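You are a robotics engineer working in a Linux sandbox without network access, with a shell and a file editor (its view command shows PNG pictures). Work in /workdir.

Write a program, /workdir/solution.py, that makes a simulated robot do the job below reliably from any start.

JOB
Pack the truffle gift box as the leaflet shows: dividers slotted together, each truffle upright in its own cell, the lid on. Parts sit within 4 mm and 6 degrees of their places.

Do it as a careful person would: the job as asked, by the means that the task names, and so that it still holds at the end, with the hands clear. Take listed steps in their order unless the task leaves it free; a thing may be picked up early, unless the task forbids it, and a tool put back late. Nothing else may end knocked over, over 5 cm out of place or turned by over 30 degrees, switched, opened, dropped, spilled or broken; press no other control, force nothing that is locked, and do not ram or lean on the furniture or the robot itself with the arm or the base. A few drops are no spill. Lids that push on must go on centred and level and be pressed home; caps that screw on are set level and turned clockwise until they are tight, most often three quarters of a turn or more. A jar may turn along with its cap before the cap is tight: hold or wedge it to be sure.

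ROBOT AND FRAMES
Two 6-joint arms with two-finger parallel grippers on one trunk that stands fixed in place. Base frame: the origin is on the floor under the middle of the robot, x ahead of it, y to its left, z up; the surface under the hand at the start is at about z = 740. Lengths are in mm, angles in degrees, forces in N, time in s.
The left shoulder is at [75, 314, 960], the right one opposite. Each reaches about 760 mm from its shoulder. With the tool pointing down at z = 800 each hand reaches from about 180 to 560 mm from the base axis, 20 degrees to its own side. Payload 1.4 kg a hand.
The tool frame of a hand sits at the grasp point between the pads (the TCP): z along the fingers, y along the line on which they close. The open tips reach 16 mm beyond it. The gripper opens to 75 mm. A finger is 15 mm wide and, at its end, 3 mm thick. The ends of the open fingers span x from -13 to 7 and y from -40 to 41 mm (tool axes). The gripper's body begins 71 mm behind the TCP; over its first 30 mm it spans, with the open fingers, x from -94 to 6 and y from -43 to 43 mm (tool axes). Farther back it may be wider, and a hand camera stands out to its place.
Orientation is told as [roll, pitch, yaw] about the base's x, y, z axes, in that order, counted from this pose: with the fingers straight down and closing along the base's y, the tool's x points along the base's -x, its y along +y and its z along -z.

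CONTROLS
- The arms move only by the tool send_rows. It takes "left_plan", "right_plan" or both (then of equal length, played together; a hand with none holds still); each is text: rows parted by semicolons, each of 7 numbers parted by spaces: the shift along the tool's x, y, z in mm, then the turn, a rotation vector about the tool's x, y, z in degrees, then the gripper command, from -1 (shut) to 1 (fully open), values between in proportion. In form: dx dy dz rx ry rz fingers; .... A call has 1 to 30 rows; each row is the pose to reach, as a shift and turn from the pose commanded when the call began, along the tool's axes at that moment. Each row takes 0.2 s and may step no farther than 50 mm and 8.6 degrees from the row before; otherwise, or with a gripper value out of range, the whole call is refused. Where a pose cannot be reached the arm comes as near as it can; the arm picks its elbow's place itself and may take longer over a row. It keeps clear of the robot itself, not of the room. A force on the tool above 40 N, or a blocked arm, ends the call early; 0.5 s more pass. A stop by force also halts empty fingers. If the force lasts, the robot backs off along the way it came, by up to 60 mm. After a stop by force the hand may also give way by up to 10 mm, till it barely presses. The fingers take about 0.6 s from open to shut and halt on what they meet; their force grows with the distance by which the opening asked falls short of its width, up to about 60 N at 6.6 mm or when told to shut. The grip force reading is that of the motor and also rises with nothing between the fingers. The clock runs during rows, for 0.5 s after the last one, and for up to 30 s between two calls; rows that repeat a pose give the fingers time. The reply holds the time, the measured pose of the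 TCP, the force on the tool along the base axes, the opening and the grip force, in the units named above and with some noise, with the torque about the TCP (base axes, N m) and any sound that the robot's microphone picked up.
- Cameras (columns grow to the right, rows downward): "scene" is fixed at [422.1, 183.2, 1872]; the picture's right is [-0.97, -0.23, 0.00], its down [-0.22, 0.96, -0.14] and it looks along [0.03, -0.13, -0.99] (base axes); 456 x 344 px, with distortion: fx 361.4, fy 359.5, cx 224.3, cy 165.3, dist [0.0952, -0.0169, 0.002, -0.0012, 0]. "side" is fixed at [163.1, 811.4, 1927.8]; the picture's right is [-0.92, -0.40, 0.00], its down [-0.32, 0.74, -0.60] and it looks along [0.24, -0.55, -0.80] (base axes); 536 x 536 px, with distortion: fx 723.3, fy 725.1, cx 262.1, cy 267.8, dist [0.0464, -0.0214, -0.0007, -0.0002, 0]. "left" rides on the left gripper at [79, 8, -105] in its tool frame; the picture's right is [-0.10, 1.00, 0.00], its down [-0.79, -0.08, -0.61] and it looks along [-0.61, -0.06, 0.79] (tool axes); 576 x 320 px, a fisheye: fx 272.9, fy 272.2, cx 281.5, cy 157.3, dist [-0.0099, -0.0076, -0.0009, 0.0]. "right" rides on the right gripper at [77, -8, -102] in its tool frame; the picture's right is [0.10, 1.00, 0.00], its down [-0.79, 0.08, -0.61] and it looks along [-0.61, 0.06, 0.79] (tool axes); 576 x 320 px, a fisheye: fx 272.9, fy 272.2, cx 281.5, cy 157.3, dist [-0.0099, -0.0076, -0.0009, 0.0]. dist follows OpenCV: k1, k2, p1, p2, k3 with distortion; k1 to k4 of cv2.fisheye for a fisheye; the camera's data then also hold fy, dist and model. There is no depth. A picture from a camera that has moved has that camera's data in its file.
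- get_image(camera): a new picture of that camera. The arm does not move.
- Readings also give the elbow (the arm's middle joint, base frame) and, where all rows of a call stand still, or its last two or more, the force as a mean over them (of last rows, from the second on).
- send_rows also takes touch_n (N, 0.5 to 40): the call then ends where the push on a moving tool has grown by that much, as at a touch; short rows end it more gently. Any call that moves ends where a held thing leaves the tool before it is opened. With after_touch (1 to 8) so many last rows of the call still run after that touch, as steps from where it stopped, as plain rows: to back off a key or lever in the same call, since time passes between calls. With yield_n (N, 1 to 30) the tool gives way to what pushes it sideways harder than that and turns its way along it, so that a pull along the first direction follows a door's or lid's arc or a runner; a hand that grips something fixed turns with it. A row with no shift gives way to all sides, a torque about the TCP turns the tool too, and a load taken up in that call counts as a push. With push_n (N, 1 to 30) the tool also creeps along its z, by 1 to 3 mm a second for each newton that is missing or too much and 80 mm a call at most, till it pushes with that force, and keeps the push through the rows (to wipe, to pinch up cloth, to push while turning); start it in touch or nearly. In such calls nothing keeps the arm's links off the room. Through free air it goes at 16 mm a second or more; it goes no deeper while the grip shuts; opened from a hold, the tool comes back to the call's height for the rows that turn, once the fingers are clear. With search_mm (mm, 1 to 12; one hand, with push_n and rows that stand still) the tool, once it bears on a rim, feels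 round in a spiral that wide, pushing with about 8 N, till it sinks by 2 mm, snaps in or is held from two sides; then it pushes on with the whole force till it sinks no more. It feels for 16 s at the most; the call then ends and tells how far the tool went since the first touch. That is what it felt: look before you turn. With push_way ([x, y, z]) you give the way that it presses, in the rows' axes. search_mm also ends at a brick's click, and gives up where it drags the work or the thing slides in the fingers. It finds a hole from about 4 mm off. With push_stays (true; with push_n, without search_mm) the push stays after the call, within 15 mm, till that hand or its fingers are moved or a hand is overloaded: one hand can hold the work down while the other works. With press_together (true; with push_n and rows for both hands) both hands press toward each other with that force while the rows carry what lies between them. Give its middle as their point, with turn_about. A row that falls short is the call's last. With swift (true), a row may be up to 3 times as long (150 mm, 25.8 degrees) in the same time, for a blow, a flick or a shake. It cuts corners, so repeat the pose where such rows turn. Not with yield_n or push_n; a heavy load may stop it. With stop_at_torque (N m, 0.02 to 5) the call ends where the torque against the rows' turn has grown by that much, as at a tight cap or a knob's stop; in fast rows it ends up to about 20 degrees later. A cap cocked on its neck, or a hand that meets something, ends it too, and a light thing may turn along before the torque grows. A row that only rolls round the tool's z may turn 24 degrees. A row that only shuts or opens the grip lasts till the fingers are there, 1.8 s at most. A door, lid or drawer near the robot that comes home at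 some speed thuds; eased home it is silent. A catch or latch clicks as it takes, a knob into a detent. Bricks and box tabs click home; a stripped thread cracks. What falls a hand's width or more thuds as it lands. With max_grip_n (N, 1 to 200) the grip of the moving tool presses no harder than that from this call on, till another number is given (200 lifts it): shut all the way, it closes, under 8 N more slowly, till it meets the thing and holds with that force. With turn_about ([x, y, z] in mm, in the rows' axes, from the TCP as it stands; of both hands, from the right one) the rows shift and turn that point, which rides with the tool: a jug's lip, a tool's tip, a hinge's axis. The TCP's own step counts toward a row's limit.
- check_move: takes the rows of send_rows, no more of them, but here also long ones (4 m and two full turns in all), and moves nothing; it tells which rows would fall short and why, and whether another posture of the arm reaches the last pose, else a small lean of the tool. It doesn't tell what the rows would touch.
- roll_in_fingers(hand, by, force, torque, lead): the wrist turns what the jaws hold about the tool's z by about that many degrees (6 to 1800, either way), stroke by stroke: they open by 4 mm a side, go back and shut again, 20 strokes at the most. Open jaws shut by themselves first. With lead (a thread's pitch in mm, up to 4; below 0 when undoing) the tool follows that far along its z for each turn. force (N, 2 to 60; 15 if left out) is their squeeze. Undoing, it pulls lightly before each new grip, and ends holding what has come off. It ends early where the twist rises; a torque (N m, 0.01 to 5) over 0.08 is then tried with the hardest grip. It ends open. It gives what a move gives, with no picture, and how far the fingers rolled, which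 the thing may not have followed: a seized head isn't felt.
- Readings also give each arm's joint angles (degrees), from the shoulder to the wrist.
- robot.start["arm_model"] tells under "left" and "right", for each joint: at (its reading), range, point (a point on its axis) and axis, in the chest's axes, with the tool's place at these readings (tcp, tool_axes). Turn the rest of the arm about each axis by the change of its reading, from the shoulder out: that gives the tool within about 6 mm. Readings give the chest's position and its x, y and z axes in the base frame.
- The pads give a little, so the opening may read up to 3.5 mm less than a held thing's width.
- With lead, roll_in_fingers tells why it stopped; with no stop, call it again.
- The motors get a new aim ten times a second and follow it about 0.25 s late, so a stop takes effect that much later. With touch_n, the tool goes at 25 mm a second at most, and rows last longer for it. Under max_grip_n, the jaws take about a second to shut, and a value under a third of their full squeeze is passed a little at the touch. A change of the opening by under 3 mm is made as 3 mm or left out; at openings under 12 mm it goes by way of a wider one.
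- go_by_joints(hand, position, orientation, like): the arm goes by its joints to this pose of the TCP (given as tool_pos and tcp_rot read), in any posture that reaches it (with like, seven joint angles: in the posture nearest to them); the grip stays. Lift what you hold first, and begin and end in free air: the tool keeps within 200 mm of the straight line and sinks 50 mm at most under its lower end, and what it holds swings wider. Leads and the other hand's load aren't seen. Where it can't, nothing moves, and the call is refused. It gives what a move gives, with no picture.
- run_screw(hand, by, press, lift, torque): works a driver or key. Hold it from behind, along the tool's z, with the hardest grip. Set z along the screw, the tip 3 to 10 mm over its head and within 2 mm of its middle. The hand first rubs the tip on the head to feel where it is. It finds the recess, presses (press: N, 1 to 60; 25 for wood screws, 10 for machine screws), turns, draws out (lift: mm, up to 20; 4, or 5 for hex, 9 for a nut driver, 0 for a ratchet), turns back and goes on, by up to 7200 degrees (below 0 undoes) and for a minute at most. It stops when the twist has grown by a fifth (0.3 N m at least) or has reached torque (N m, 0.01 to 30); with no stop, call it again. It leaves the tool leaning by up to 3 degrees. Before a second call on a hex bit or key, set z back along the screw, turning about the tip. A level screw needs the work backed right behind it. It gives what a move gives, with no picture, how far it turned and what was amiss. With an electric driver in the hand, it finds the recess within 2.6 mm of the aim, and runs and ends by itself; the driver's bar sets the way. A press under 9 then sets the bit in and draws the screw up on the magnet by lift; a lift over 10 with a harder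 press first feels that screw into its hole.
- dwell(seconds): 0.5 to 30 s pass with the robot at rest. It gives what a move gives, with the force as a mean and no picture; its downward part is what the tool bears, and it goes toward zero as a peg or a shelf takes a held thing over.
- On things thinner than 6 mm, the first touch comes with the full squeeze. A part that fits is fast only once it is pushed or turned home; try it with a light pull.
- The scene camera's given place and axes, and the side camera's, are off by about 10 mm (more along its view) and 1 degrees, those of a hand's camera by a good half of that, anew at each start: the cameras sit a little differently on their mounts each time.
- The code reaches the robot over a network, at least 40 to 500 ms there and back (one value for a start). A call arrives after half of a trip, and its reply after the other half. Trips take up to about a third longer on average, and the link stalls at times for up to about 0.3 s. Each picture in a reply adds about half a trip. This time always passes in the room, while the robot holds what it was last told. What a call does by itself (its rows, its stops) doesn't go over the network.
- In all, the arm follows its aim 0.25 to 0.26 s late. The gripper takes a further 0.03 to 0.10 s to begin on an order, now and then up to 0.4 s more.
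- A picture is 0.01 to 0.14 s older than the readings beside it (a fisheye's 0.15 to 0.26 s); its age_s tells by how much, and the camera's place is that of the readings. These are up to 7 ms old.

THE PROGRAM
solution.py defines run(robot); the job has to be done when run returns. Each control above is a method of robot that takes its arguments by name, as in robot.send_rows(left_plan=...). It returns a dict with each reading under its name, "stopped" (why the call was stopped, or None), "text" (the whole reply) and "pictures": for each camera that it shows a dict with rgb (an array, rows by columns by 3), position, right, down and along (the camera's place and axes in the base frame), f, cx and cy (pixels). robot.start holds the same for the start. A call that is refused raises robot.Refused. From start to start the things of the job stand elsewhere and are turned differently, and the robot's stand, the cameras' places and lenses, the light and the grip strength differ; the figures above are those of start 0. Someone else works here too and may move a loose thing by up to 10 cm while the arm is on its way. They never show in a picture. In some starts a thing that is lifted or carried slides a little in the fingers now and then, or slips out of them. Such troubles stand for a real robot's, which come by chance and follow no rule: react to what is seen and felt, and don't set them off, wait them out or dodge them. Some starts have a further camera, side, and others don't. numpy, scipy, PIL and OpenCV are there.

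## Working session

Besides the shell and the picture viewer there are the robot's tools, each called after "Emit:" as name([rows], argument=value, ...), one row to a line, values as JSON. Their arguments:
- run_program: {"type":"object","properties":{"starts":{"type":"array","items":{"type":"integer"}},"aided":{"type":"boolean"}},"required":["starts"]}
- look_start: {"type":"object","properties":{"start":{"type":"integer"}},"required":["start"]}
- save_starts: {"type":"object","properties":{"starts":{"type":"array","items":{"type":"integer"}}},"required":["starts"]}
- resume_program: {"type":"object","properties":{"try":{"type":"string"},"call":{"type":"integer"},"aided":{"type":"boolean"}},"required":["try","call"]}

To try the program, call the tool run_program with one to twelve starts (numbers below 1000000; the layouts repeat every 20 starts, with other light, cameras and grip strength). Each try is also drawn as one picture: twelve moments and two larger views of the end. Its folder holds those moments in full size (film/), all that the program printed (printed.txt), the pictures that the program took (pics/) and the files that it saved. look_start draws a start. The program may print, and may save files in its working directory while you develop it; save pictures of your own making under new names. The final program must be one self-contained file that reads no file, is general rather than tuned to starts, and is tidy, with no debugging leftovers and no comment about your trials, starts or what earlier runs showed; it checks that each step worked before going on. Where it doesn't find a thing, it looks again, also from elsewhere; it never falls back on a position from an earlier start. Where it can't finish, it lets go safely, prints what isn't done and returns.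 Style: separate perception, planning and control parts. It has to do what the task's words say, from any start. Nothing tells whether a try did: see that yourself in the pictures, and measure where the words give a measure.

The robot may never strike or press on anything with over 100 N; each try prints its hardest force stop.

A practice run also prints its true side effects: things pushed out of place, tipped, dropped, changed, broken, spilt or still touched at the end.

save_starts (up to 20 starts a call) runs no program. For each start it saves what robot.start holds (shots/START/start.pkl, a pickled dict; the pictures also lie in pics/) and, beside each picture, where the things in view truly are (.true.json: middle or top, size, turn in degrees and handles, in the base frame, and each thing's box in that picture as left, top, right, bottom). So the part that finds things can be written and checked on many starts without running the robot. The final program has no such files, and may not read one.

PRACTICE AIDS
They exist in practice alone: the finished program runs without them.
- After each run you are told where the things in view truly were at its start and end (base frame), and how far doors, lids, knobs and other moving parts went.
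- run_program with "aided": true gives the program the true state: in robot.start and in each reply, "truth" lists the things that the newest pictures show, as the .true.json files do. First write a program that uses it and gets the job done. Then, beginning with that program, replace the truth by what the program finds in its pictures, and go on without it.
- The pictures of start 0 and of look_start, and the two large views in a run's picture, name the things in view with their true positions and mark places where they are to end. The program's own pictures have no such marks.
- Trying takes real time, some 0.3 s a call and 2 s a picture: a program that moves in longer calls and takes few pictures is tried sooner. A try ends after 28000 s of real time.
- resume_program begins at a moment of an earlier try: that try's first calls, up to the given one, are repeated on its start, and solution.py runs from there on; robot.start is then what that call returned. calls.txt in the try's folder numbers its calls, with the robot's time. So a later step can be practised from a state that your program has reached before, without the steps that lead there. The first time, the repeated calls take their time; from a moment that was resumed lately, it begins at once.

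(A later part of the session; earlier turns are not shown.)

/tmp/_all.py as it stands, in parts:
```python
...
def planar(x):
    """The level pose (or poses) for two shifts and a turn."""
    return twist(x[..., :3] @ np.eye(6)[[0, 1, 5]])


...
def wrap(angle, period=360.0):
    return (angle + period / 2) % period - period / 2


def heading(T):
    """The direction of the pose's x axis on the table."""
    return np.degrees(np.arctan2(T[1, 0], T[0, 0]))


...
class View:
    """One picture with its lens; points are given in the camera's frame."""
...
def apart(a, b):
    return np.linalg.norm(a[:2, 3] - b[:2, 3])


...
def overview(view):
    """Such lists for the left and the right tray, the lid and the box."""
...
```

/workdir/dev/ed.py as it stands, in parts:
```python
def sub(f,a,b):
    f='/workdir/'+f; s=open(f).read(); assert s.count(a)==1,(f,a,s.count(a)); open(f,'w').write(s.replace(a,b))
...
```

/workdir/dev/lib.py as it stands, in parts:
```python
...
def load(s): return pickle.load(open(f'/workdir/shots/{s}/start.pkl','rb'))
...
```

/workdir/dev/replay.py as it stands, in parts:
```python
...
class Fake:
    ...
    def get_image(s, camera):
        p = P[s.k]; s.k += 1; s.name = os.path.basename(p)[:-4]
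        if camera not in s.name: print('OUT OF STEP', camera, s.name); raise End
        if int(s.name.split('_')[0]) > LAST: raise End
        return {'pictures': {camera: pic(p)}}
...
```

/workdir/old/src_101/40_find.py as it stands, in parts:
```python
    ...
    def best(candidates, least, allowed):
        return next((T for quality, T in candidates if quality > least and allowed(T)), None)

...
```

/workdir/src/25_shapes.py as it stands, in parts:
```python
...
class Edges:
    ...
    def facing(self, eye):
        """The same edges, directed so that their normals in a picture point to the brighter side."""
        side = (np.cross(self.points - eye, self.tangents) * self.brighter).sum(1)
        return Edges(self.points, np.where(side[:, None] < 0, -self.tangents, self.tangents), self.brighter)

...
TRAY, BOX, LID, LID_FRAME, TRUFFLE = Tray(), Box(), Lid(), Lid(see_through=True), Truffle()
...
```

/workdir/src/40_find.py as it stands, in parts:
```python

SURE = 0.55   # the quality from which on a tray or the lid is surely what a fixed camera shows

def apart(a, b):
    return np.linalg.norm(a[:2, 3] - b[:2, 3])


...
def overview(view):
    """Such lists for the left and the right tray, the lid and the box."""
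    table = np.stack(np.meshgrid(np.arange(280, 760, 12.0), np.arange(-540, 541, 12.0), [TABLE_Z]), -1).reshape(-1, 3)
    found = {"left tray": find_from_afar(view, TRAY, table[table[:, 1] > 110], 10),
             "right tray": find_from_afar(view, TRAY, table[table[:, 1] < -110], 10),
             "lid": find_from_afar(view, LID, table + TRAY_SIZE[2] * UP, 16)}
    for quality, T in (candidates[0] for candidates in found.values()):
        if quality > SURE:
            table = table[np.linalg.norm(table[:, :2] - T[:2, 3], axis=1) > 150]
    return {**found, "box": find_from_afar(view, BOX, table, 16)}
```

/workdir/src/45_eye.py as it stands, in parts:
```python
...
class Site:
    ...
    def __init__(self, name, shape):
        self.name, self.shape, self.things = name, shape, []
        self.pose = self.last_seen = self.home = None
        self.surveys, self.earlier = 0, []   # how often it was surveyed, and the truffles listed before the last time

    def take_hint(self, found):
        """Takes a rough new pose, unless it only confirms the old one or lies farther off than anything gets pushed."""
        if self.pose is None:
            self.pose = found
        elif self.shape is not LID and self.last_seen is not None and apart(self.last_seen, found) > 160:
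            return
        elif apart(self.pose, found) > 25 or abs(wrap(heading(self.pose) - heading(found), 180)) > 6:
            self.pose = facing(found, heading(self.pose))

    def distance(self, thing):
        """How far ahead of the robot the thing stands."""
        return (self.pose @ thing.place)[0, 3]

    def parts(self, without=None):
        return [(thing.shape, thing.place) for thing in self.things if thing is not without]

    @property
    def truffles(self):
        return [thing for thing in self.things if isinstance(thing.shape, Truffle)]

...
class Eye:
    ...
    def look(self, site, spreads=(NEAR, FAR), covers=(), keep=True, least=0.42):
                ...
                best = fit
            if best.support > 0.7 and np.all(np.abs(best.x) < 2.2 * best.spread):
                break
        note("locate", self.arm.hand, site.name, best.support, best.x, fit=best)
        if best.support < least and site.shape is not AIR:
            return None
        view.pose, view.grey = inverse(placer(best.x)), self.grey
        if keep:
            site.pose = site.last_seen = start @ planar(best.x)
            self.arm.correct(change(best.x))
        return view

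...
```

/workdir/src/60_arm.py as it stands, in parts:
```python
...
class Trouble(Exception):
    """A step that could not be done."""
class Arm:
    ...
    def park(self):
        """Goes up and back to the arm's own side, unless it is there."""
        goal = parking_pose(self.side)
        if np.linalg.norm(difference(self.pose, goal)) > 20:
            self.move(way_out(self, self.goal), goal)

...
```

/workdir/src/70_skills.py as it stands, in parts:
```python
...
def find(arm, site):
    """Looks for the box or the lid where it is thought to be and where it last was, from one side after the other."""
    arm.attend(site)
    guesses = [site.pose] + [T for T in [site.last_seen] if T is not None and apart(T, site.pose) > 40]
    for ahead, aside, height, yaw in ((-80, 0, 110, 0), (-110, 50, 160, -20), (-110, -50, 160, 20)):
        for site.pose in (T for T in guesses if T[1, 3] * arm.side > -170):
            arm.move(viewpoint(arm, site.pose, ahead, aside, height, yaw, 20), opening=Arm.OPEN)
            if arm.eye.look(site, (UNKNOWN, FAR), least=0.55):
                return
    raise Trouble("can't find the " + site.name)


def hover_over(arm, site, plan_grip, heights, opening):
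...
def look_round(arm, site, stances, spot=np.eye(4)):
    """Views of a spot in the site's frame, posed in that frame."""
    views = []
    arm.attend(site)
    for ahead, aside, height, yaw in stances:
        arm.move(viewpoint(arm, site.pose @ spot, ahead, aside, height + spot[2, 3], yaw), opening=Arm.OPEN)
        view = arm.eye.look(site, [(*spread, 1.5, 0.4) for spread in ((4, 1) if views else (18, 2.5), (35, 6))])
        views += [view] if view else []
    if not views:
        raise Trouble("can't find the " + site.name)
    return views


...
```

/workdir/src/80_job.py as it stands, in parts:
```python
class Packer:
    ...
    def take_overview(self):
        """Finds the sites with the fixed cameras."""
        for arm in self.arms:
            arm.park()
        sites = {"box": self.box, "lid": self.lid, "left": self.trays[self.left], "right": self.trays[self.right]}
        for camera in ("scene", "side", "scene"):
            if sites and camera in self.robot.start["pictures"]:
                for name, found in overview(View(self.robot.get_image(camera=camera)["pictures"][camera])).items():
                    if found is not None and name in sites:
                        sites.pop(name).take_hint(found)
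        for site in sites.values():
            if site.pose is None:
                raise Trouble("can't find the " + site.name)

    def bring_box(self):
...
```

```bash
cd /workdir && cat dev/t50.py | head -60; cat dev/mk.sh; ls runs | awk -F_ '$1>=80' | wc -l; for d in runs/0[89]*_start* runs/10*_start*; do n=$(ls $d/pics/*_scene.png 2>/dev/null | wc -l); [ $n -gt 2 ] && echo -n "$(basename $d):$n "; done; echo; ls runs/101_start9041; ls runs/101_start9041/pics | grep -E "scene|side" | head -20; nproc
```

```text
"""overview on the first parked-arm pictures of all runs"""
exec(open('/workdir/dev/lib.py').read())
import os, time
from multiprocessing import Pool
cv2.setNumThreads(1)
def pic(path):
    d = json.load(open(path[:-3] + 'json')); d['rgb'] = cv2.imread(path)[..., ::-1].copy(); return d
def true_box(n):
    for f in glob.glob(f'/workdir/shots/{n % 20}/pics/*.true.json'):
        J = json.load(open(f)); J = J if isinstance(J, list) else next(v for v in J.values() if isinstance(v, list))
        for t in J:
            if t['name'] == 'gift box': return flat_pose(*t['centre'][:2], TABLE_Z, t['yaw'])
cases = {}
for r in sorted(glob.glob('/workdir/runs/*_start*')):
    n = int(r.split('start')[1]); P = sorted(glob.glob(r + '/pics/0[12][0-9]_s*.png'))
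    if int(r.split('/')[-1][:3]) > 20 and P and 'scene' in P[0] and 15 < int(os.path.basename(P[0])[:3]) < 26: cases[n] = [P[0]] + glob.glob(r + '/pics/000_side.png')
def one(item):
    n, P = item; out = []
    for p in P:
        t = time.time(); out.append((n, p.split('_')[-1][:-4], candidates(View(pic(p))), time.time() - t))
    return out
def candidates(view):
    if 'OLD' in sys.argv:
        f = overview(view); return {k: [(1, T)] if T is not None else [] for k, T in f.items()}
    return overview(view)
if __name__ == '__main__':
    R = sum(Pool(os.cpu_count()).map(one, sorted(cases.items())), [])
    pickle.dump([(n, c, f, true_box(n)) for n, c, f, t in R], open('/tmp/ov.pkl', 'wb'))
    from collections import Counter
    C = Counter()
    for n, cam, f, t in R:
        truth_ = dict(box=true_box(n), lid=flat_pose(643, -275, 0, 90), **{'left tray': flat_pose(583, 350, 0, 0), 'right tray': flat_pose(583, -275, 0, 0)})
        for k, T in truth_.items():
            good = [apart(G, T) < 50 and abs(wrap(heading(G) - heading(T), 180)) < 14 for q, G in f[k]]
            res = 'none' if not good else 'ok' if good[0] else 'later' if any(good) else 'wrong'; C[cam, k, res] += 1
            if res != 'ok' and cam == 'scene' or res in ('wrong', 'later'): print(n, cam, k, res, 'has side' if len(cases[n]) > 1 else '', [(round(float(q), 2), *G[:2, 3].round().astype(int).tolist()) for q, G in f[k][:3]], T[:2, 3])
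    print(len(cases), sorted(C.items()), np.mean([r[3] for r in R]))
cd /workdir; cat src/*.py dev/dbg.py dev/$1.py > solution.py; python -c "import ast;ast.parse(open('solution.py').read())"
80
080_start7002:3 080_start7006:3 080_start7008:4 081_start7010:3 081_start7017:3 082_start81549:3 082_start82167:6 083_start82167:3 088_start4200:7 088_start4201:7 088_start4203:7 088_start4206:4 088_start4207:4 088_start4209:4 088_start4212:5 088_start4215:4 088_start4217:4 088_start4218:4 089_start4203:4 090_start4200:4 091_start4201:4 092_start9000:4 094_start4200:3 095_start4201:4 096_start9006:8 099_start9034:3 101_start9041:5 101_start9042:6 101_start9043:4 101_start9046:4 101_start9048:3 
calls.txt
film
film.png
pics
printed.txt
solution.py
000_scene.json
000_scene.png
000_side.json
000_side.png
020_scene.json
020_scene.png
092_scene.json
092_scene.png
709_scene.json
709_scene.png
831_scene.json
831_scene.png
2
```

```bash
cd /workdir && cat dev/lib.py | head -60; cat dev/replay.py; sed -n 1,60p src/30_view.py
```

```text
import glob,pickle,json,sys
_src=''.join(open(f).read() for f in sorted(glob.glob('/workdir/src/*.py')))
open('/tmp/_all.py','w').write(_src)
exec(compile(_src,'/tmp/_all.py','exec'))
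np.set_printoptions(precision=2,suppress=True,linewidth=170)
def load(s): return pickle.load(open(f'/workdir/shots/{s}/start.pkl','rb'))
def from_rpy(a): return Rotation.from_euler('xyz',a,degrees=True).as_matrix()@FINGERS_DOWN
def read_pose(d,h): return pose(d[h+'_tool_pos'],from_rpy(d[h+'_tcp_rot']))
def draw(view,pts,sc=2,cols=None,crop=None):
    im=cv2.resize(view.rgb[...,::-1],None,fx=sc,fy=sc,interpolation=cv2.INTER_CUBIC)
    if not isinstance(pts,list): pts=[pts]
    for k,P in enumerate(pts):
        c=(cols or [(0,255,0),(255,0,255),(255,255,0),(0,0,255),(255,0,0)])[k%5]
        for u in view.pixels(P):
            x,y=np.rint((u+.5)*sc-.5).astype(int)
            if 0<=x<im.shape[1] and 0<=y<im.shape[0]: im[y:y+1+(sc>2),x:x+1+(sc>2)]=c
    if view.fisheye: im=im[::-1,::-1].copy()
    if crop: im=im[int(crop[1]*sc):int(crop[3]*sc),int(crop[0]*sc):int(crop[2]*sc)]
    return im
def sheet(ims,cols,out='/tmp/a.png'):
    H=max(i.shape[0] for i in ims);W=max(i.shape[1] for i in ims)
    ims=[cv2.copyMakeBorder(i,0,H-i.shape[0],0,W-i.shape[1],0) for i in ims]
    while len(ims)%cols: ims.append(ims[0]*0)
    cv2.imwrite(out,np.vstack([np.hstack(ims[i:i+cols]) for i in range(0,len(ims),cols)]))
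class ShapeFit(Fit):
    """place(x)-> list of Edges in camera frames; for identification only"""
    def __init__(s,views,place,spread):
        Fit.__init__(s,[(v,e,None) for v,e in zip(views,place(np.zeros(len(spread))))],spread);s.place=place;s.views=views
    def _outlines(s,x,stride=1): return [v.outline(e.points,e.tangents) for v,e in zip(s.views,s.place(x))]
    def _jacobian(s,at,normals):
        return np.stack([((np.vstack([v.pixels(e.points) for v,e in zip(s.views,s.place(s.x+0.01*d))])-at)*normals).sum(1)/0.01 for d in np.eye(len(s.x))],1)
NOM={'left':pose([79,7.8,-105],rot([-28.37,-31.35,91.73])),'right':pose([79,-7.8,-104.2],rot([-30.53,-27.72,81.08]))}
def note(*a,**k): pass
KIND={'gift box':BOX,'long divider':LONG_DIVIDER,'short divider':SHORT_DIVIDER}
def true_things(log):
    """all things ever listed, by rounded position (for static scenes)"""
    out={}
    for e in log:
        for t in e['truth'] or []:
            out[(t['name'],tuple(t['centre']))]=t
    return list(out.values())
def true_part(t):
    n=t['name'];sh=KIND.get(n) or (TRUFFLE if 'truffle' in n else LID if 'lid' in n else None)
    return sh and (sh,flat_pose(*t['centre'][:2],t['foot_top_z'][0],t['yaw']))
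def logged_view(e):
    v=View(e['pic']);st=e['state'][e['cam']]
    for hull in hand_hulls(e['read'][e['cam']+'_gripper_width']): v.hide(apply(inverse(st['mount']),hull),3)
    v.pose=st['pose']@st['mount'];return v
def show_fit(fit,sc=1.5):
    ims={}
    for (view,_,_),(at,_),shown,good in zip(fit.sights,fit._outlines(fit.x),fit.shown,fit.matched):
        im=ims.setdefault(id(view.rgb),cv2.resize(view.rgb[...,::-1],None,fx=sc,fy=sc,interpolation=cv2.INTER_CUBIC))
        for u,g in zip(at[shown>0],good[shown>0]):
            x,y=np.rint((u+.5)*sc-.5).astype(int);im[y:y+2,x:x+2]=(0,255,0) if g else (0,0,255)
    return [i[::-1,::-1] for i in ims.values()]
def restore(path,robot=None):
    class U(pickle.Unpickler):
        def persistent_load(s,k): return robot if k=='robot' else {} if k=='reply' else globals()[k]
    return U(open(path,'rb')).load()[1]
def site_of(L):
"""replays a run's pictures through the program offline: python dev/replay.py RUN_startN [last picture]"""
exec(open('/workdir/dev/lib.py').read())
import os, re
run_dir = '/workdir/runs/' + sys.argv[1]; LAST = int(sys.argv[2]) if len(sys.argv) > 2 else 999
QUIET = ('move', 'peak', 'flavour', 'stance', 'fit truffle')
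class End(Exception): pass
def pic(path):
    d = json.load(open(path[:-3] + 'json')); d['rgb'] = cv2.imread(path)[..., ::-1].copy(); return d
P = sorted(glob.glob(run_dir + '/pics/*.png'), key=lambda p: int(os.path.basename(p).split('_')[0]))
first = {os.path.basename(p)[4:-4]: pic(p) for p in P if os.path.basename(p).startswith('000')}
P = [p for p in P if not os.path.basename(p).startswith('000')]
start_no = int(sys.argv[1].split('start')[1])
class Fake:
    Refused = KeyError
    def __init__(s):
        s.start = load(start_no); s.start['pictures'] = first; s.k = 0; s.state = {k: v for k, v in s.start.items() if k != 'pictures'}; s.job = None; s.name = ''
    def put(s, hand, T):
        s.state[hand + '_tool_pos'] = T[:3, 3].tolist(); s.state[hand + '_tcp_rot'] = Rotation.from_matrix(T[:3, :3] @ FINGERS_DOWN).as_euler('xyz', degrees=True).tolist(); s.state['stopped'] = None
        return dict(s.state)
    def go_by_joints(s, hand, position, orientation): return s.put(hand, pose(position, from_rpy(orientation)))
    def send_rows(s, left_plan=None, right_plan=None, **kw):
        hand = 'left' if left_plan else 'right'; row = np.array((left_plan or right_plan).split(';')[-1].split(), float)
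        s.state[hand + '_gripper_width'] = (row[6] + 1) / 2 * 74.8
        return s.put(hand, getattr(s.job, hand).aim @ twist(row[:6]))
    def get_image(s, camera):
        p = P[s.k]; s.k += 1; s.name = os.path.basename(p)[:-4]
        if camera not in s.name: print('OUT OF STEP', camera, s.name); raise End
        if int(s.name.split('_')[0]) > LAST: raise End
        return {'pictures': {camera: pic(p)}}
robot = Fake(); FITS = []
def note(tag, *a, fit=None):
    line = ' '.join([tag] + ['%.2f' % x if isinstance(x, float) else str(x) for x in a])
    if not line.startswith(QUIET): print(robot.name, line[:230])
    if fit is not None and fit.sights: FITS.append((robot.name, tag, show_fit(fit, 1.5)[0]))
def checkpoint(job): pass
def truth(*a): return ''
robot.job = job = Packer(robot)
try: job.work()
except End: pass
for arm in job.arms: print(arm.hand, 'offsets', arm.offsets, 'drift', arm.drift, 'lean', Rotation.from_matrix(arm.lean).as_rotvec(degrees=True))
print('tray', job.trays[job.left].pose[:3, 3], heading(job.trays[job.left].pose))
pickle.dump(FITS, open('/tmp/fits.pkl', 'wb'))


# ======================================================================
# Perception
# ======================================================================

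DULL = 100.0


def warmth(colours):
    """Near 0 for grey things, about 0.2 for wood, more for gold card."""
    return (colours[..., 0] - colours[..., 2]) / (colours.sum(-1) + 30)


def yellowness(colours):
    """Below 0 for pink, near 0 for grey, about 0.12 for wood and 0.25 for gold card."""
    return (colours[..., 1] - colours[..., 2]) / (colours.sum(-1) + 30)


def goldness(colours):
    """About 0.1 more for gold card than for wood or grey, even where it glares."""
    return colours @ (-1, 2, -1) / (colours.sum(-1) + 80)


class View:
    """One picture with its lens; points are given in the camera's frame."""

    BINS = 24

    def __init__(self, picture):
        self.rgb = np.asarray(picture["rgb"])
        self.height, self.width = self.rgb.shape[:2]
        self.focal = np.array([picture["f"], picture.get("fy", picture["f"])])
        self.centre = np.array([picture["cx"], picture["cy"]])
        self.dist = np.concatenate([np.asarray(picture.get("dist", []), float), np.zeros(5)])
        self.fisheye = picture.get("model") == "fisheye"
        axes = np.array([picture["right"], picture["down"], picture["along"]]).T
        self.pose = pose(picture["position"], Rotation.from_matrix(axes).as_matrix())
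        self.image = cv2.GaussianBlur(self.rgb.astype(np.float32), (0, 0), 0.6)
        self.free = np.zeros(self.rgb.shape[:2], np.uint8)
        self.free[3:-3, 3:-3] = 1
        if self.fisheye:
            rows, columns = np.mgrid[:self.height, :self.width]
            self.free[np.hypot(columns - self.centre[0], rows - self.centre[1]) > 1.02 * self.focal[0]] = 0
        self.burnt = cv2.erode(self.rgb.min(2), np.ones((5, 5), np.uint8)) > 235
        self.grey = np.full(3, 125.0)
        self._responses = {}

    def _shaded(self, levels):
        view = copy.copy(self)
        view.image, view._responses = np.repeat(levels[..., None], 3, 2).astype(np.float32), {}
        return view

    @cached_property
    def tinted(self):
        """The same view with grey things bright, and wood and glare dark, whatever the light."""
        glare = np.maximum(self.image[..., 0] - 205, 0)
        return self._shaded(np.clip(170 - 450 * warmth(self.image) - 1.5 * glare, 20, 230))

    @cached_property
```

```bash
cd /workdir && cat > dev/t51.py <<'EOF'
"""overview on mid-job pictures of recent runs"""
exec(open('/workdir/dev/lib.py').read())
import os, time
from multiprocessing import Pool
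cv2.setNumThreads(1)
def pic(path):
    d = json.load(open(path[:-3] + 'json')); d['rgb'] = cv2.imread(path)[..., ::-1].copy(); return d
P = []
for r in sorted(glob.glob('/workdir/runs/*_start*')):
    if int(os.path.basename(r)[:3]) < 60: continue
    P += [p for p in sorted(glob.glob(r + '/pics/*_scene.png')) if int(os.path.basename(p).split('_')[0]) > 40]
def one(p):
    return p, overview(View(pic(p)))
if __name__ == '__main__':
    R = Pool(2).map(one, P)
    pickle.dump(R, open('/tmp/ovmid.pkl', 'wb'))
    for p, f in R:
        def s(k):
            q, T = f[k][0]; q2 = next((q2 for q2, T2 in f[k] if apart(T, T2) > 40), 0)
            return '%.2f(%4d,%4d)%.2f' % (q, *T[:2, 3], q2)
        print(p.split('/')[3][:14].ljust(14), os.path.basename(p)[:4], *[k[:3] + ' ' + s(k) for k in ('box', 'lid', 'left tray', 'right tray')])
EOF
time python dev/t51.py | tail -90
```

```text
061_start6020  522_ box 0.57( 402,  37)0.42 lid 0.75( 632,-270)0.51 lef 0.68( 454, 358)0.45 rig 0.89( 570,-268)0.49
061_start6020  710_ box 0.57( 402,  37)0.32 lid 0.75( 632,-270)0.44 lef 0.80( 587, 359)0.47 rig 0.87( 570,-268)0.49
061_start6020  784_ box 0.56( 402,  36)0.41 lid 0.75( 632,-270)0.44 lef 0.79( 587, 359)0.45 rig 0.88( 570,-268)0.47
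061_start6020  860_ box 0.57( 402,  36)0.42 lid 0.75( 632,-270)0.45 lef 0.80( 587, 359)0.46 rig 0.88( 570,-268)0.50
061_start6020  937_ box 0.56( 402,  37)0.41 lid 0.75( 632,-270)0.43 lef 0.82( 587, 359)0.45 rig 0.89( 571,-268)0.49
061_start6029  054_ box 0.67( 480,   1)0.31 lid 0.82( 633,-277)0.42 lef 0.81( 573, 347)0.54 rig 0.86( 574,-280)0.56
061_start6033  1035 box 0.56( 439,  10)0.40 lid 0.79( 669,-281)0.56 lef 0.75( 611, 345)0.44 rig 0.86( 610,-280)0.47
062_start6020  090_ box 0.64( 320,  32)0.29 lid 0.77( 632,-271)0.39 lef 0.72( 459, 357)0.59 rig 0.87( 571,-268)0.57
080_start7002  515_ box 0.54( 403,   3)0.41 lid 0.82( 643,-281)0.44 lef 0.83( 449, 338)0.50 rig 0.94( 584,-284)0.51
080_start7006  076_ box 0.71( 421,  22)0.25 lid 0.82( 659,-260)0.55 lef 0.79( 597, 366)0.58 rig 0.88( 599,-260)0.57
080_start7008  265_ box 0.67( 407,  24)0.45 lid 0.81( 640,-275)0.52 lef 0.67( 456, 349)0.40 rig 0.80( 580,-274)0.50
080_start7008  299_ box 0.66( 407,  24)0.45 lid 0.82( 640,-275)0.50 lef 0.67( 456, 349)0.41 rig 0.80( 580,-274)0.50
081_start7010  791_ box 0.23( 353,-412)0.23 lid 0.81( 416,  15)0.44 lef 0.84( 578, 356)0.54 rig 0.94( 593,-271)0.50
081_start7017  646_ box 0.48( 430,   1)0.40 lid 0.83( 634,-289)0.45 lef 0.77( 601, 341)0.45 rig 0.87( 602,-288)0.51
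082_start81549 577_ box 0.62( 411,  41)0.43 lid 0.84( 642,-263)0.51 lef 0.64( 458, 361)0.41 rig 0.82( 581,-262)0.48
082_start82167 132_ box 0.45( 422,   5)0.35 lid 0.77( 656,-282)0.40 lef 0.84( 466, 339)0.58 rig 0.88( 594,-281)0.53
082_start82167 165_ box 0.44( 421,   5)0.35 lid 0.77( 656,-282)0.40 lef 0.83( 466, 339)0.54 rig 0.88( 594,-281)0.53
082_start82167 187_ box 0.45( 422,   5)0.36 lid 0.77( 656,-282)0.39 lef 0.84( 466, 339)0.54 rig 0.86( 595,-281)0.53
082_start82167 209_ box 0.45( 422,   5)0.36 lid 0.77( 655,-282)0.40 lef 0.84( 466, 339)0.54 rig 0.87( 594,-281)0.53
083_start82167 641_ box 0.46( 422,   6)0.33 lid 0.74( 610,-283)0.43 lef 0.82( 569, 343)0.50 rig 0.88( 593,-280)0.48
088_start4200  189_ box 0.52( 391,  43)0.26 lid 0.85( 628,-252)0.37 lef 0.73( 444, 372)0.43 rig 0.81( 566,-251)0.55
088_start4200  192_ box 0.63( 391,  43)0.26 lid 0.86( 628,-252)0.46 lef 0.73( 444, 372)0.44 rig 0.79( 565,-251)0.54
088_start4200  229_ box 0.63( 391,  43)0.27 lid 0.86( 628,-252)0.45 lef 0.73( 444, 372)0.42 rig 0.80( 566,-251)0.55
088_start4200  264_ box 0.63( 391,  43)0.25 lid 0.86( 628,-252)0.45 lef 0.73( 444, 372)0.43 rig 0.80( 566,-251)0.56
088_start4200  297_ box 0.63( 391,  43)0.26 lid 0.86( 628,-252)0.45 lef 0.73( 444, 372)0.42 rig 0.80( 566,-251)0.55
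088_start4201  178_ box 0.63( 396, -26)0.42 lid 0.71( 633,-313)0.40 lef 0.65( 440, 308)0.40 rig 0.50( 574,-317)0.44
088_start4201  181_ box 0.68( 396, -26)0.42 lid 0.73( 633,-313)0.39 lef 0.66( 440, 308)0.39 rig 0.58( 574,-315)0.55
088_start4201  205_ box 0.68( 396, -26)0.43 lid 0.73( 633,-313)0.39 lef 0.67( 440, 308)0.41 rig 0.58( 573,-314)0.51
088_start4201  228_ box 0.68( 396, -26)0.43 lid 0.73( 633,-313)0.39 lef 0.67( 440, 308)0.43 rig 0.58( 573,-314)0.50
088_start4201  261_ box 0.68( 396, -26)0.42 lid 0.73( 633,-313)0.40 lef 0.68( 440, 308)0.42 rig 0.59( 573,-314)0.51
088_start4203  236_ box 0.70( 410,  14)0.44 lid 0.56( 654,-273)0.49 lef 0.59( 452, 345)0.44 rig 0.72( 592,-272)0.43
088_start4203  239_ box 0.71( 410,  14)0.45 lid 0.77( 653,-273)0.49 lef 0.59( 452, 345)0.45 rig 0.89( 593,-273)0.51
088_start4203  262_ box 0.70( 410,  14)0.44 lid 0.77( 653,-273)0.49 lef 0.59( 452, 345)0.43 rig 0.88( 593,-273)0.51
088_start4203  284_ box 0.70( 410,  14)0.45 lid 0.77( 653,-273)0.49 lef 0.58( 451, 345)0.44 rig 0.88( 593,-273)0.51
088_start4203  306_ box 0.70( 410,  14)0.44 lid 0.77( 653,-273)0.49 lef 0.58( 452, 345)0.44 rig 0.90( 593,-273)0.52
088_start4206  090_ box 0.59( 407,  -2)0.38 lid 0.85( 638,-290)0.48 lef 0.70( 442, 339)0.51 rig 0.92( 578,-289)0.60
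088_start4206  093_ box 0.59( 407,  -2)0.38 lid 0.85( 638,-290)0.47 lef 0.74( 442, 339)0.63 rig 0.93( 578,-289)0.60
088_start4207  233_ box 0.67( 392,   8)0.45 lid 0.80( 627,-286)0.48 lef 0.68( 424, 336)0.42 rig 0.67( 566,-285)0.44
088_start4207  236_ box 0.68( 392,   7)0.49 lid 0.82( 628,-286)0.50 lef 0.68( 424, 336)0.43 rig 0.86( 566,-285)0.49
088_start4209  230_ box 0.66( 434,  18)0.43 lid 0.65( 668,-283)0.52 lef 0.64( 483, 335)0.46 rig 0.71( 607,-283)0.43
088_start4209  233_ box 0.67( 435,  18)0.44 lid 0.78( 667,-283)0.52 lef 0.65( 483, 335)0.45 rig 0.90( 608,-284)0.50
088_start4212  098_ box 0.55( 435,   8)0.27 lid 0.82( 669,-279)0.48 lef 0.52( 475, 340)0.40 rig 0.85( 609,-280)0.56
088_start4212  101_ box 0.55( 435,   8)0.27 lid 0.82( 669,-279)0.50 lef 0.61( 476, 340)0.42 rig 0.84( 609,-280)0.52
088_start4215  086_ box 0.55( 440,  24)0.27 lid 0.78( 675,-262)0.49 lef 0.54( 478, 359)0.43 rig 0.77( 615,-264)0.54
088_start4215  089_ box 0.55( 440,  25)0.28 lid 0.78( 675,-262)0.49 lef 0.80( 478, 359)0.59 rig 0.78( 615,-264)0.55
088_start4217  086_ box 0.67( 384,  11)0.22 lid 0.83( 623,-278)0.47 lef 0.46( 441, 347)0.35 rig 0.63( 563,-277)0.52
088_start4217  090_ box 0.66( 384,  11)0.23 lid 0.83( 623,-278)0.46 lef 0.64( 441, 347)0.42 rig 0.62( 563,-277)0.52
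088_start4218  086_ box 0.67( 393,   2)0.27 lid 0.84( 632,-296)0.50 lef 0.56( 463, 327)0.42 rig 0.79( 572,-295)0.56
088_start4218  089_ box 0.67( 394,   2)0.28 lid 0.83( 632,-296)0.50 lef 0.62( 464, 326)0.53 rig 0.79( 572,-295)0.56
089_start4203  237_ box 0.70( 410,  14)0.44 lid 0.56( 654,-273)0.49 lef 0.59( 451, 345)0.44 rig 0.71( 592,-272)0.42
089_start4203  240_ box 0.70( 410,  14)0.44 lid 0.77( 653,-273)0.49 lef 0.59( 451, 345)0.43 rig 0.89( 593,-273)0.51
089_start4203  263_ box 0.70( 410,  14)0.45 lid 0.77( 653,-273)0.49 lef 0.59( 452, 345)0.43 rig 0.87( 593,-273)0.51
089_start4203  286_ box 0.70( 410,  14)0.45 lid 0.77( 653,-273)0.48 lef 0.58( 451, 345)0.43 rig 0.88( 593,-273)0.52
090_start4200  190_ box 0.52( 391,  43)0.26 lid 0.85( 628,-252)0.39 lef 0.72( 444, 372)0.43 rig 0.81( 567,-251)0.55
090_start4200  193_ box 0.63( 391,  43)0.27 lid 0.85( 628,-252)0.45 lef 0.74( 444, 372)0.44 rig 0.80( 566,-251)0.55
090_start4200  216_ box 0.63( 391,  43)0.26 lid 0.85( 628,-252)0.46 lef 0.73( 444, 372)0.44 rig 0.79( 565,-251)0.55
090_start4200  239_ box 0.63( 391,  43)0.26 lid 0.85( 628,-252)0.46 lef 0.73( 444, 372)0.42 rig 0.79( 565,-251)0.54
091_start4201  179_ box 0.64( 396, -26)0.43 lid 0.71( 633,-314)0.39 lef 0.66( 440, 308)0.41 rig 0.51( 573,-316)0.43
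091_start4201  182_ box 0.68( 396, -26)0.41 lid 0.73( 633,-313)0.39 lef 0.66( 440, 309)0.41 rig 0.58( 573,-314)0.51
091_start4201  206_ box 0.68( 396, -26)0.43 lid 0.72( 633,-313)0.39 lef 0.65( 440, 308)0.40 rig 0.57( 573,-315)0.50
091_start4201  229_ box 0.68( 396, -26)0.42 lid 0.72( 633,-313)0.39 lef 0.65( 440, 308)0.41 rig 0.58( 573,-315)0.47
092_start9000  692_ box 0.23( 362, 386)0.23 lid 0.81( 417,  10)0.45 lef 0.67( 596, 347)0.44 rig 0.64( 588,-285)0.43
092_start9000  936_ box 0.50( 416,   9)0.44 lid 0.83( 643,-288)0.46 lef 0.69( 596, 347)0.43 rig 0.67( 588,-285)0.48
093_start4203  237_ box 0.70( 410,  14)0.44 lid 0.56( 654,-273)0.49 lef 0.59( 451, 345)0.44 rig 0.71( 592,-272)0.42
093_start4203  240_ box 0.70( 410,  14)0.44 lid 0.77( 653,-273)0.49 lef 0.59( 451, 345)0.43 rig 0.89( 593,-273)0.51
094_start4200  190_ box 0.52( 391,  43)0.26 lid 0.85( 628,-252)0.39 lef 0.72( 444, 372)0.43 rig 0.81( 567,-251)0.55
094_start4200  193_ box 0.63( 391,  43)0.27 lid 0.85( 628,-252)0.45 lef 0.74( 444, 372)0.44 rig 0.80( 566,-251)0.55
094_start4200  247_ box 0.63( 391,  43)0.27 lid 0.86( 628,-252)0.45 lef 0.73( 444, 372)0.44 rig 0.79( 566,-251)0.54
095_start4201  179_ box 0.64( 396, -26)0.43 lid 0.71( 633,-314)0.39 lef 0.66( 440, 308)0.41 rig 0.51( 573,-316)0.43
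095_start4201  182_ box 0.68( 396, -26)0.41 lid 0.73( 633,-313)0.39 lef 0.66( 440, 309)0.41 rig 0.58( 573,-314)0.51
095_start4201  217_ box 0.68( 396, -26)0.42 lid 0.73( 633,-313)0.40 lef 0.66( 440, 308)0.40 rig 0.59( 573,-314)0.50
095_start4201  244_ box 0.67( 396, -26)0.43 lid 0.73( 633,-313)0.40 lef 0.63( 440, 308)0.39 rig 0.57( 573,-314)0.56
096_start9006  083_ box 0.70( 392,   9)0.29 lid 0.83( 627,-275)0.56 lef 0.86( 569, 354)0.62 rig 0.85( 566,-273)0.57
096_start9006  109_ box 0.70( 392,   9)0.25 lid 0.83( 627,-275)0.57 lef 0.86( 569, 354)0.61 rig 0.85( 566,-273)0.57
096_start9006  134_ box 0.71( 392,   9)0.27 lid 0.83( 627,-275)0.56 lef 0.86( 569, 354)0.61 rig 0.84( 566,-273)0.57
096_start9006  158_ box 0.70( 392,   9)0.28 lid 0.83( 627,-275)0.56 lef 0.86( 569, 354)0.61 rig 0.84( 566,-273)0.57
096_start9006  181_ box 0.70( 392,   9)0.26 lid 0.83( 627,-275)0.57 lef 0.86( 569, 354)0.61 rig 0.84( 566,-273)0.57
096_start9006  204_ box 0.70( 392,   9)0.30 lid 0.83( 627,-275)0.56 lef 0.86( 569, 354)0.61 rig 0.85( 566,-273)0.58
099_start9034  092_ box 0.64( 421,   0)0.39 lid 0.78( 652,-291)0.50 lef 0.71( 467, 333)0.55 rig 0.90( 592,-290)0.55
101_start9041  092_ box 0.55( 475,   8)0.32 lid 0.78( 650,-270)0.40 lef 0.75( 461, 356)0.61 rig 0.91( 590,-270)0.48
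101_start9041  709_ box 0.52( 421,  12)0.38 lid 0.77( 650,-270)0.46 lef 0.81( 439, 354)0.47 rig 0.91( 590,-269)0.46
101_start9041  831_ box 0.52( 421,  12)0.40 lid 0.77( 650,-270)0.45 lef 0.80( 439, 354)0.47 rig 0.91( 590,-270)0.46
101_start9042  045_ box 0.40( 575,  -2)0.31 lid 0.74( 646,-288)0.45 lef 0.66( 596, 332)0.47 rig 0.46( 631,-348)0.45
101_start9042  057_ box 0.40( 575,  -1)0.33 lid 0.73( 646,-287)0.46 lef 0.66( 596, 332)0.45 rig 0.46( 631,-348)0.44
101_start9042  068_ box 0.42( 575,   0)0.33 lid 0.73( 647,-288)0.41 lef 0.66( 596, 332)0.46 rig 0.46( 632,-348)0.45
101_start9043  756_ box 0.63( 404,  24)0.46 lid 0.54( 411,  25)0.38 lef 0.87( 575, 360)0.49 rig 0.88( 586,-266)0.44
101_start9043  758_ box 0.63( 404,  24)0.46 lid 0.54( 411,  25)0.39 lef 0.87( 575, 360)0.49 rig 0.88( 586,-266)0.44
101_start9046  793_ box 0.72( 396,  17)0.49 lid 0.80( 632,-267)0.57 lef 0.78( 443, 350)0.54 rig 0.94( 572,-268)0.51
101_start9046  815_ box 0.72( 396,  17)0.49 lid 0.80( 632,-267)0.57 lef 0.78( 476, 350)0.47 rig 0.94( 572,-268)0.52
101_start9048  242_ box 0.66( 404,  13)0.43 lid 0.80( 644,-284)0.55 lef 0.69( 448, 332)0.43 rig 0.88( 585,-285)0.58
real	2m36.192s
user	4m43.550s
sys	0m19.801s
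```

```bash
cd /workdir && cat > /tmp/e.py <<'EOF'
exec(open('/workdir/dev/ed.py').read())
sub('src/40_find.py', '''SURE = 0.55   # the quality from which on a tray or the lid is surely what a fixed camera shows

def apart(a, b):
    return np.linalg.norm(a[:2, 3] - b[:2, 3])
''', '''SURE = {TRAY: 0.55, LID: 0.55, BOX: 0.35}   # the quality from which on a fixed camera's picture is believed


def apart(a, b):
    return np.linalg.norm(a[:2, 3] - b[:2, 3])


def alike(a, b):
    """Whether a fixed camera could take the one pose for the other."""
    return apart(a, b) < 25 and abs(wrap(heading(a) - heading(b), 180)) < 6
''')
sub('src/40_find.py', "if quality > SURE:", "if quality > SURE[TRAY]:")
sub('src/45_eye.py', '''        self.surveys, self.earlier = 0, []   # how often it was surveyed, and the truffles listed before the last time

    def take_hint(self, found):
        """Takes a rough new pose, unless it only confirms the old one or lies farther off than anything gets pushed."""
        if self.pose is None:
            self.pose = found
        elif self.shape is not LID and self.last_seen is not None and apart(self.last_seen, found) > 160:
            return
        elif apart(self.pose, found) > 25 or abs(wrap(heading(self.pose) - heading(found), 180)) > 6:
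            self.pose = facing(found, heading(self.pose))
''', '''        self.surveys, self.earlier = 0, []   # how often it was surveyed, and the truffles listed before the last time
        self.misses = []   # where a hand's camera has looked for it in vain

    def best_of(self, hints):
        """The best of rough poses, given as (quality, pose). Those that were tried in vain count less."""
        if self.shape is not LID and self.last_seen is not None:
            hints = [hint for hint in hints if apart(self.last_seen, hint[1]) < 160]   # nothing gets pushed farther
        rated = [(quality - 0.1 * sum(alike(T, miss) for miss in self.misses), T) for quality, T in hints]
        return max(rated, key=lambda hint: hint[0], default=(0, None))

    def take_hint(self, quality, found):
        """Takes a rough pose, unless it only confirms the old one; a doubtful one only while there is nothing better."""
        if self.pose is None:
            self.pose = found
        elif (quality > SURE[self.shape] or self.misses and self.last_seen is None) and not alike(self.pose, found):
            self.pose = facing(found, heading(self.pose))

    def missed(self):
        self.misses.append(self.pose)
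        return Trouble("can't find the " + self.name)
''')
sub('src/45_eye.py', '''            site.pose = site.last_seen = start @ planar(best.x)
''', '''            site.pose = site.last_seen = start @ planar(best.x)
            site.misses = []
''')
sub('src/70_skills.py', '''                return
    raise Trouble("can't find the " + site.name)
''', '''                return
    site.pose = guesses[0]
    raise site.missed()
''')
sub('src/70_skills.py', '''    if not views:
        raise Trouble("can't find the " + site.name)
''', '''    if not views:
        raise site.missed()
''')
sub('src/80_job.py', '''        """Finds the sites with the fixed cameras."""
        for arm in self.arms:
            arm.park()
        sites = {"box": self.box, "lid": self.lid, "left": self.trays[self.left], "right": self.trays[self.right]}
        for camera in ("scene", "side", "scene"):
            if sites and camera in self.robot.start["pictures"]:
                for name, found in overview(View(self.robot.get_image(camera=camera)["pictures"][camera])).items():
                    if found is not None and name in sites:
                        sites.pop(name).take_hint(found)
        for site in sites.values():
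            if site.pose is None:
                raise Trouble("can't find the " + site.name)
''', '''        """Finds the sites with the fixed cameras, taking further pictures while one of them is in doubt."""
        for arm in self.arms:
            arm.park()
        hints = {site: [] for site in (self.box, self.lid, *self.trays.values())}
        for camera in ("scene", "side", "scene"):
            doubtful = [site for site in hints if site.best_of(hints[site])[0] <= SURE[site.shape]]
            if doubtful and camera in self.robot.start["pictures"]:
                found = overview(View(self.robot.get_image(camera=camera)["pictures"][camera]))
                for site in doubtful:
                    hints[site] += found[site.name]
        for site in hints:
            site.take_hint(*site.best_of(hints[site]))
''')
EOF
python /tmp/e.py && grep -n "class Trouble" -A3 src/*.py && grep -n "^TRAY =\|^LID =\|^BOX =\|^class .*Shape\|^class \|__eq__\|__hash__" src/25_shapes.py && cat src/60_arm.py
```

```text
src/60_arm.py:7:class Trouble(Exception):
src/60_arm.py-8-    """A step that could not be done."""
src/60_arm.py-9-
src/60_arm.py-10-
24:class Edges:
71:class Shape:
103:class Tray(Shape):
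114:class Box(Shape):
128:class Divider(Shape):
155:class Dropped(Divider):
173:class Seated(Shape):
183:class Lid(Shape):
200:class Truffle(Shape):


# ======================================================================
# Control
# ======================================================================

class Trouble(Exception):
    """A step that could not be done."""


class Arm:
    """One arm. Callers give true poses; the readings differ from them by errors that the eye finds."""

    OPEN = 74.8
    pinching = False

    def __init__(self, robot, hand):
        self.robot, self.hand = robot, hand
        self.side = 1 if hand == "left" else -1
        self.chain = Kinematics(self.side)
        self.set_errors(np.zeros(3), np.zeros(3))
        self._take(robot.start)
        self.aim = self.read_pose
        self.asked_opening = self.OPEN
        self.eye = Eye(robot, self)
        self.load = self.site = None

    def _take(self, reply):
        turned = Rotation.from_euler("xyz", reply[self.hand + "_tcp_rot"], degrees=True).as_matrix()
        self.read_pose = pose(reply[self.hand + "_tool_pos"], turned @ FINGERS_DOWN)
        self.opening = reply[self.hand + "_gripper_width"]
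        self.force, self.grip_force = np.array(reply[self.hand + "_ft_force"]), reply[self.hand + "_grip_force"]
        self.reply = reply

    def _call(self, control, **arguments):
        try:
            self._take(control(**arguments))
        except self.robot.Refused as refusal:
            raise Trouble("the %s arm refused: %s" % (self.hand, refusal))

    def set_errors(self, wrist, drift):
        self.offsets = np.concatenate([np.zeros(3), wrist])
        self.drift, self.lean = np.array(drift, float), np.eye(3)
        self.corrections = {}

    def attend(self, site):
        """The errors differ with the posture, so each site keeps its own corrections."""
        self.corrections[self.site] = self.drift, self.lean
        self.site = site
        self.drift, self.lean = self.corrections.get(site, (self.drift, self.lean))

    def forget(self, site, instead):
        """Drops a site's corrections, which looks from a swaying arm may have spoilt, and goes by another's."""
        self.attend(instead)
        self.corrections.pop(site, None)

    def correct(self, change):
        self.drift = self.drift + change[:3]
        self.lean = rot(change[3:]) @ self.lean

    def true_pose(self, read):
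        T = self.chain.forward(self.chain.solve(read)[0] + self.offsets)
        return pose(T[:3, 3] + self.drift, self.lean @ T[:3, :3])

    def joints_for(self, T):
        q, spare = self.chain.solve(pose(T[:3, 3] - self.drift, self.lean.T @ T[:3, :3]))
        return q - self.offsets, spare

    def reaches(self, T, spare=12.0):
        """Whether the pose leaves the elbow bent, both as it is read and as it truly is."""
        q, left = self.joints_for(T)
        return min(left, self.chain.solve(T)[1]) >= spare and bool(np.all((q > self.chain.LOW) & (q < self.chain.HIGH)))

    @property
    def pose(self):
        return self.true_pose(self.read_pose)

    @property
    def goal(self):
        """Where the tool would be if nothing touched it."""
        return self.true_pose(self.aim)

    def swing_to(self, goal):
        """A long move through free air, by the joints."""
        read = self.chain.forward(self.joints_for(goal)[0])
        angles = Rotation.from_matrix(read[:3, :3] @ FINGERS_DOWN).as_euler("xyz", degrees=True)
        self._call(self.robot.go_by_joints, hand=self.hand, position=read[:3, 3].tolist(), orientation=angles.tolist())
        self.aim = read if np.linalg.norm(difference(read, self.read_pose)) < 10 else self.read_pose

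    def _path(self, goals, step):
        """Poses as read, row by row: the tool goes straight while the wrist turns evenly.

        A nearly straight elbow has to bend fast for a small step, which makes the arm sway; there the rows are shorter.
        """
        here, path, shares = self.goal, [], np.linspace(0, 1, 13)
        for goal in goals:
            start, end = self.joints_for(here)[0], self.joints_for(goal)[0]
            change = difference(goal, here)

            def joints_at(share):
                R = self.true_pose(self.chain.forward(start + share * (end - start)))[:3, :3]
                return self.joints_for(pose(here[:3, 3] + share * change[:3], R))[0]

            turning = max(np.linalg.norm(change[3:]), abs(end[5] + end[0] - start[5] - start[0]))
            plain = max(np.linalg.norm(change[:3]) / step, turning / min(6.0, step / 2.5), 0.5)
            bending = np.abs(np.diff([joints_at(share)[2] for share in shares])) / 10
            rows = np.cumsum([0, *np.maximum(plain * shares[1], bending)])
            ends = np.linspace(0, rows[-1], int(np.ceil(rows[-1])) + 1)[1:]
            path += [self.chain.forward(joints_at(share)) for share in np.interp(ends, rows, shares)]
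            here = goal
        return path

    def move(self, *goals, step=35.0, opening=None, rest=2, touching=False, **options):
        """Goes through the goals; touching tells that the hand may end short of them.

        A move that ends in free air also corrects the estimate of where the motors aim.
        """
        path = self._path(goals, step) or [self.aim]
        path += [path[-1]] * rest
        if opening is not None:
            self.asked_opening, self.pinching = opening, False
        fingers = np.clip(2 * self.asked_opening / self.OPEN - 1, -1, 1)
        while path:
            part, path = path[:28], path[28:]
            rows = [" ".join("%.3f" % v for v in (*untwist(inverse(self.aim) @ T), fingers)) for T in part]
            self._call(self.robot.send_rows, **{self.hand + "_plan": "; ".join(rows)}, **options)
            self.aim = part[-1]
            miss = difference(self.read_pose, self.aim)
            note("move", self.hand, self.pose[:3, 3], miss, self.force, self.grip_force, self.opening, self.reply["stopped"])
            if self.reply["stopped"]:
                self.aim = self.read_pose
                if "left the tool" in self.reply["stopped"] and not (self.pinching and self.grip_force > HOLD):
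                    self.load = None
                raise Trouble("the %s arm was stopped: %s" % (self.hand, self.reply["stopped"]))
        if goals and not touching:
            if miss[2] > 3 and self.force[2] > 9:
                raise Trouble("the %s hand came down on something" % self.hand)
            short = np.linalg.norm(miss[:3])
            self.aim = displaced(self.aim, miss * (0.5 if short < 6 else 1.0))
            if short > 25:
                raise Trouble("the %s arm doesn't get there" % self.hand)

    def settle(self, goal, within=0.7, tries=4):
        """Goes to the goal and works off what the joints' friction leaves."""
        for _ in range(tries):
            self.move(goal, step=15.0, rest=1)
            miss = difference(self.pose, goal)
            if np.linalg.norm(miss[:3]) < within and np.linalg.norm(miss[3:]) < 0.6 * within:
                break

    def rise(self, by, **options):
        self.move(shift(z=by) @ self.goal, **options)

    def steered_to(self, goal):
        """Where to aim so that the tool gets to the goal, if it trails its aim as it does now."""
        return goal @ inverse(self.pose) @ self.goal

    def sink(self, most):
        """Goes on down in short steps till something bears the tool."""
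        free = np.clip(self.force[2], 0.5, 2.5)
        for _ in range(int(most / 3)):
            self.rise(-3, touching=True)
            if self.force[2] > free + 3:
                break

    def fingers(self, opening, rest=3, **options):
        self.move(opening=opening, rest=rest, **options)

    def shut(self, force):
        self.fingers(0, rest=7, max_grip_n=force)

    def nudge(self):
        """Closes the jaws by their least step. The order lies well within that step, or they may make two."""
        with suppress(Trouble):   # a soft thing that gives is told as a loss
            self.fingers(self.opening - 0.76 * STEP, max_grip_n=200)
        self.pinching = True

    def pinch(self):
        """Takes hold of a truffle. One step too many dents it, so after too light a hold the jaws begin anew, narrower."""
        wide = self.opening
        roomy = wide > PINCH + 3 * STEP
        for narrower in range(4 if roomy else 1):
            if narrower:
                self.fingers(wide, rest=2)
            if roomy:
                self.fingers(PINCH - narrower + 2 * STEP, rest=2, max_grip_n=200)
                self.nudge()
            if not roomy or self.grip_force < HOLD and self.opening > PINCH - narrower + 1.2:
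                self.nudge()
            note("pinch", float(narrower), self.opening, self.grip_force)
            if self.grip_force >= HOLD:
                break

    @property
    def closed(self):
        return self.pinching or self.asked_opening < 14 or self.grip_force > HOLD

    def grip(self, site, thing, force=None):
        """Shuts the fingers on a thing of the site with this force; without one, pinches it."""
        if force:
            self.shut(force)
        else:
            self.pinch()
        site.things = [other for other in site.things if other is not thing]
        self.load, thing.source = thing, site

    def let_go(self, opening):
        """Opens this far, but by no less than what the jaws take for a step."""
        self.fingers(max(opening, self.opening + 0.8 * STEP))
        self.load = None

    def park(self):
        """Goes up and back to the arm's own side, unless it is there."""
        goal = parking_pose(self.side)
        if np.linalg.norm(difference(self.pose, goal)) > 20:
            self.move(way_out(self, self.goal), goal)

    def see(self, site, *spreads, **options):
        """Finds the site. A look that fails or corrects the hand by much is repeated: the arm may have swayed."""
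        for _ in range(4):
            before = self.pose
            view = self.eye.look(site, spreads or (NEAR, FAR), **options)
            change = difference(self.pose, before)
            if view and abs(change[2]) < 4.5 and np.linalg.norm(change[3:]) < 1.3:
                break
        if not view:
            raise Trouble("lost sight of the " + site.name)
        return view

    def carrying_to(self, place):
        """The tool pose that has the load at this place."""
        return place @ inverse(self.load.held)
```

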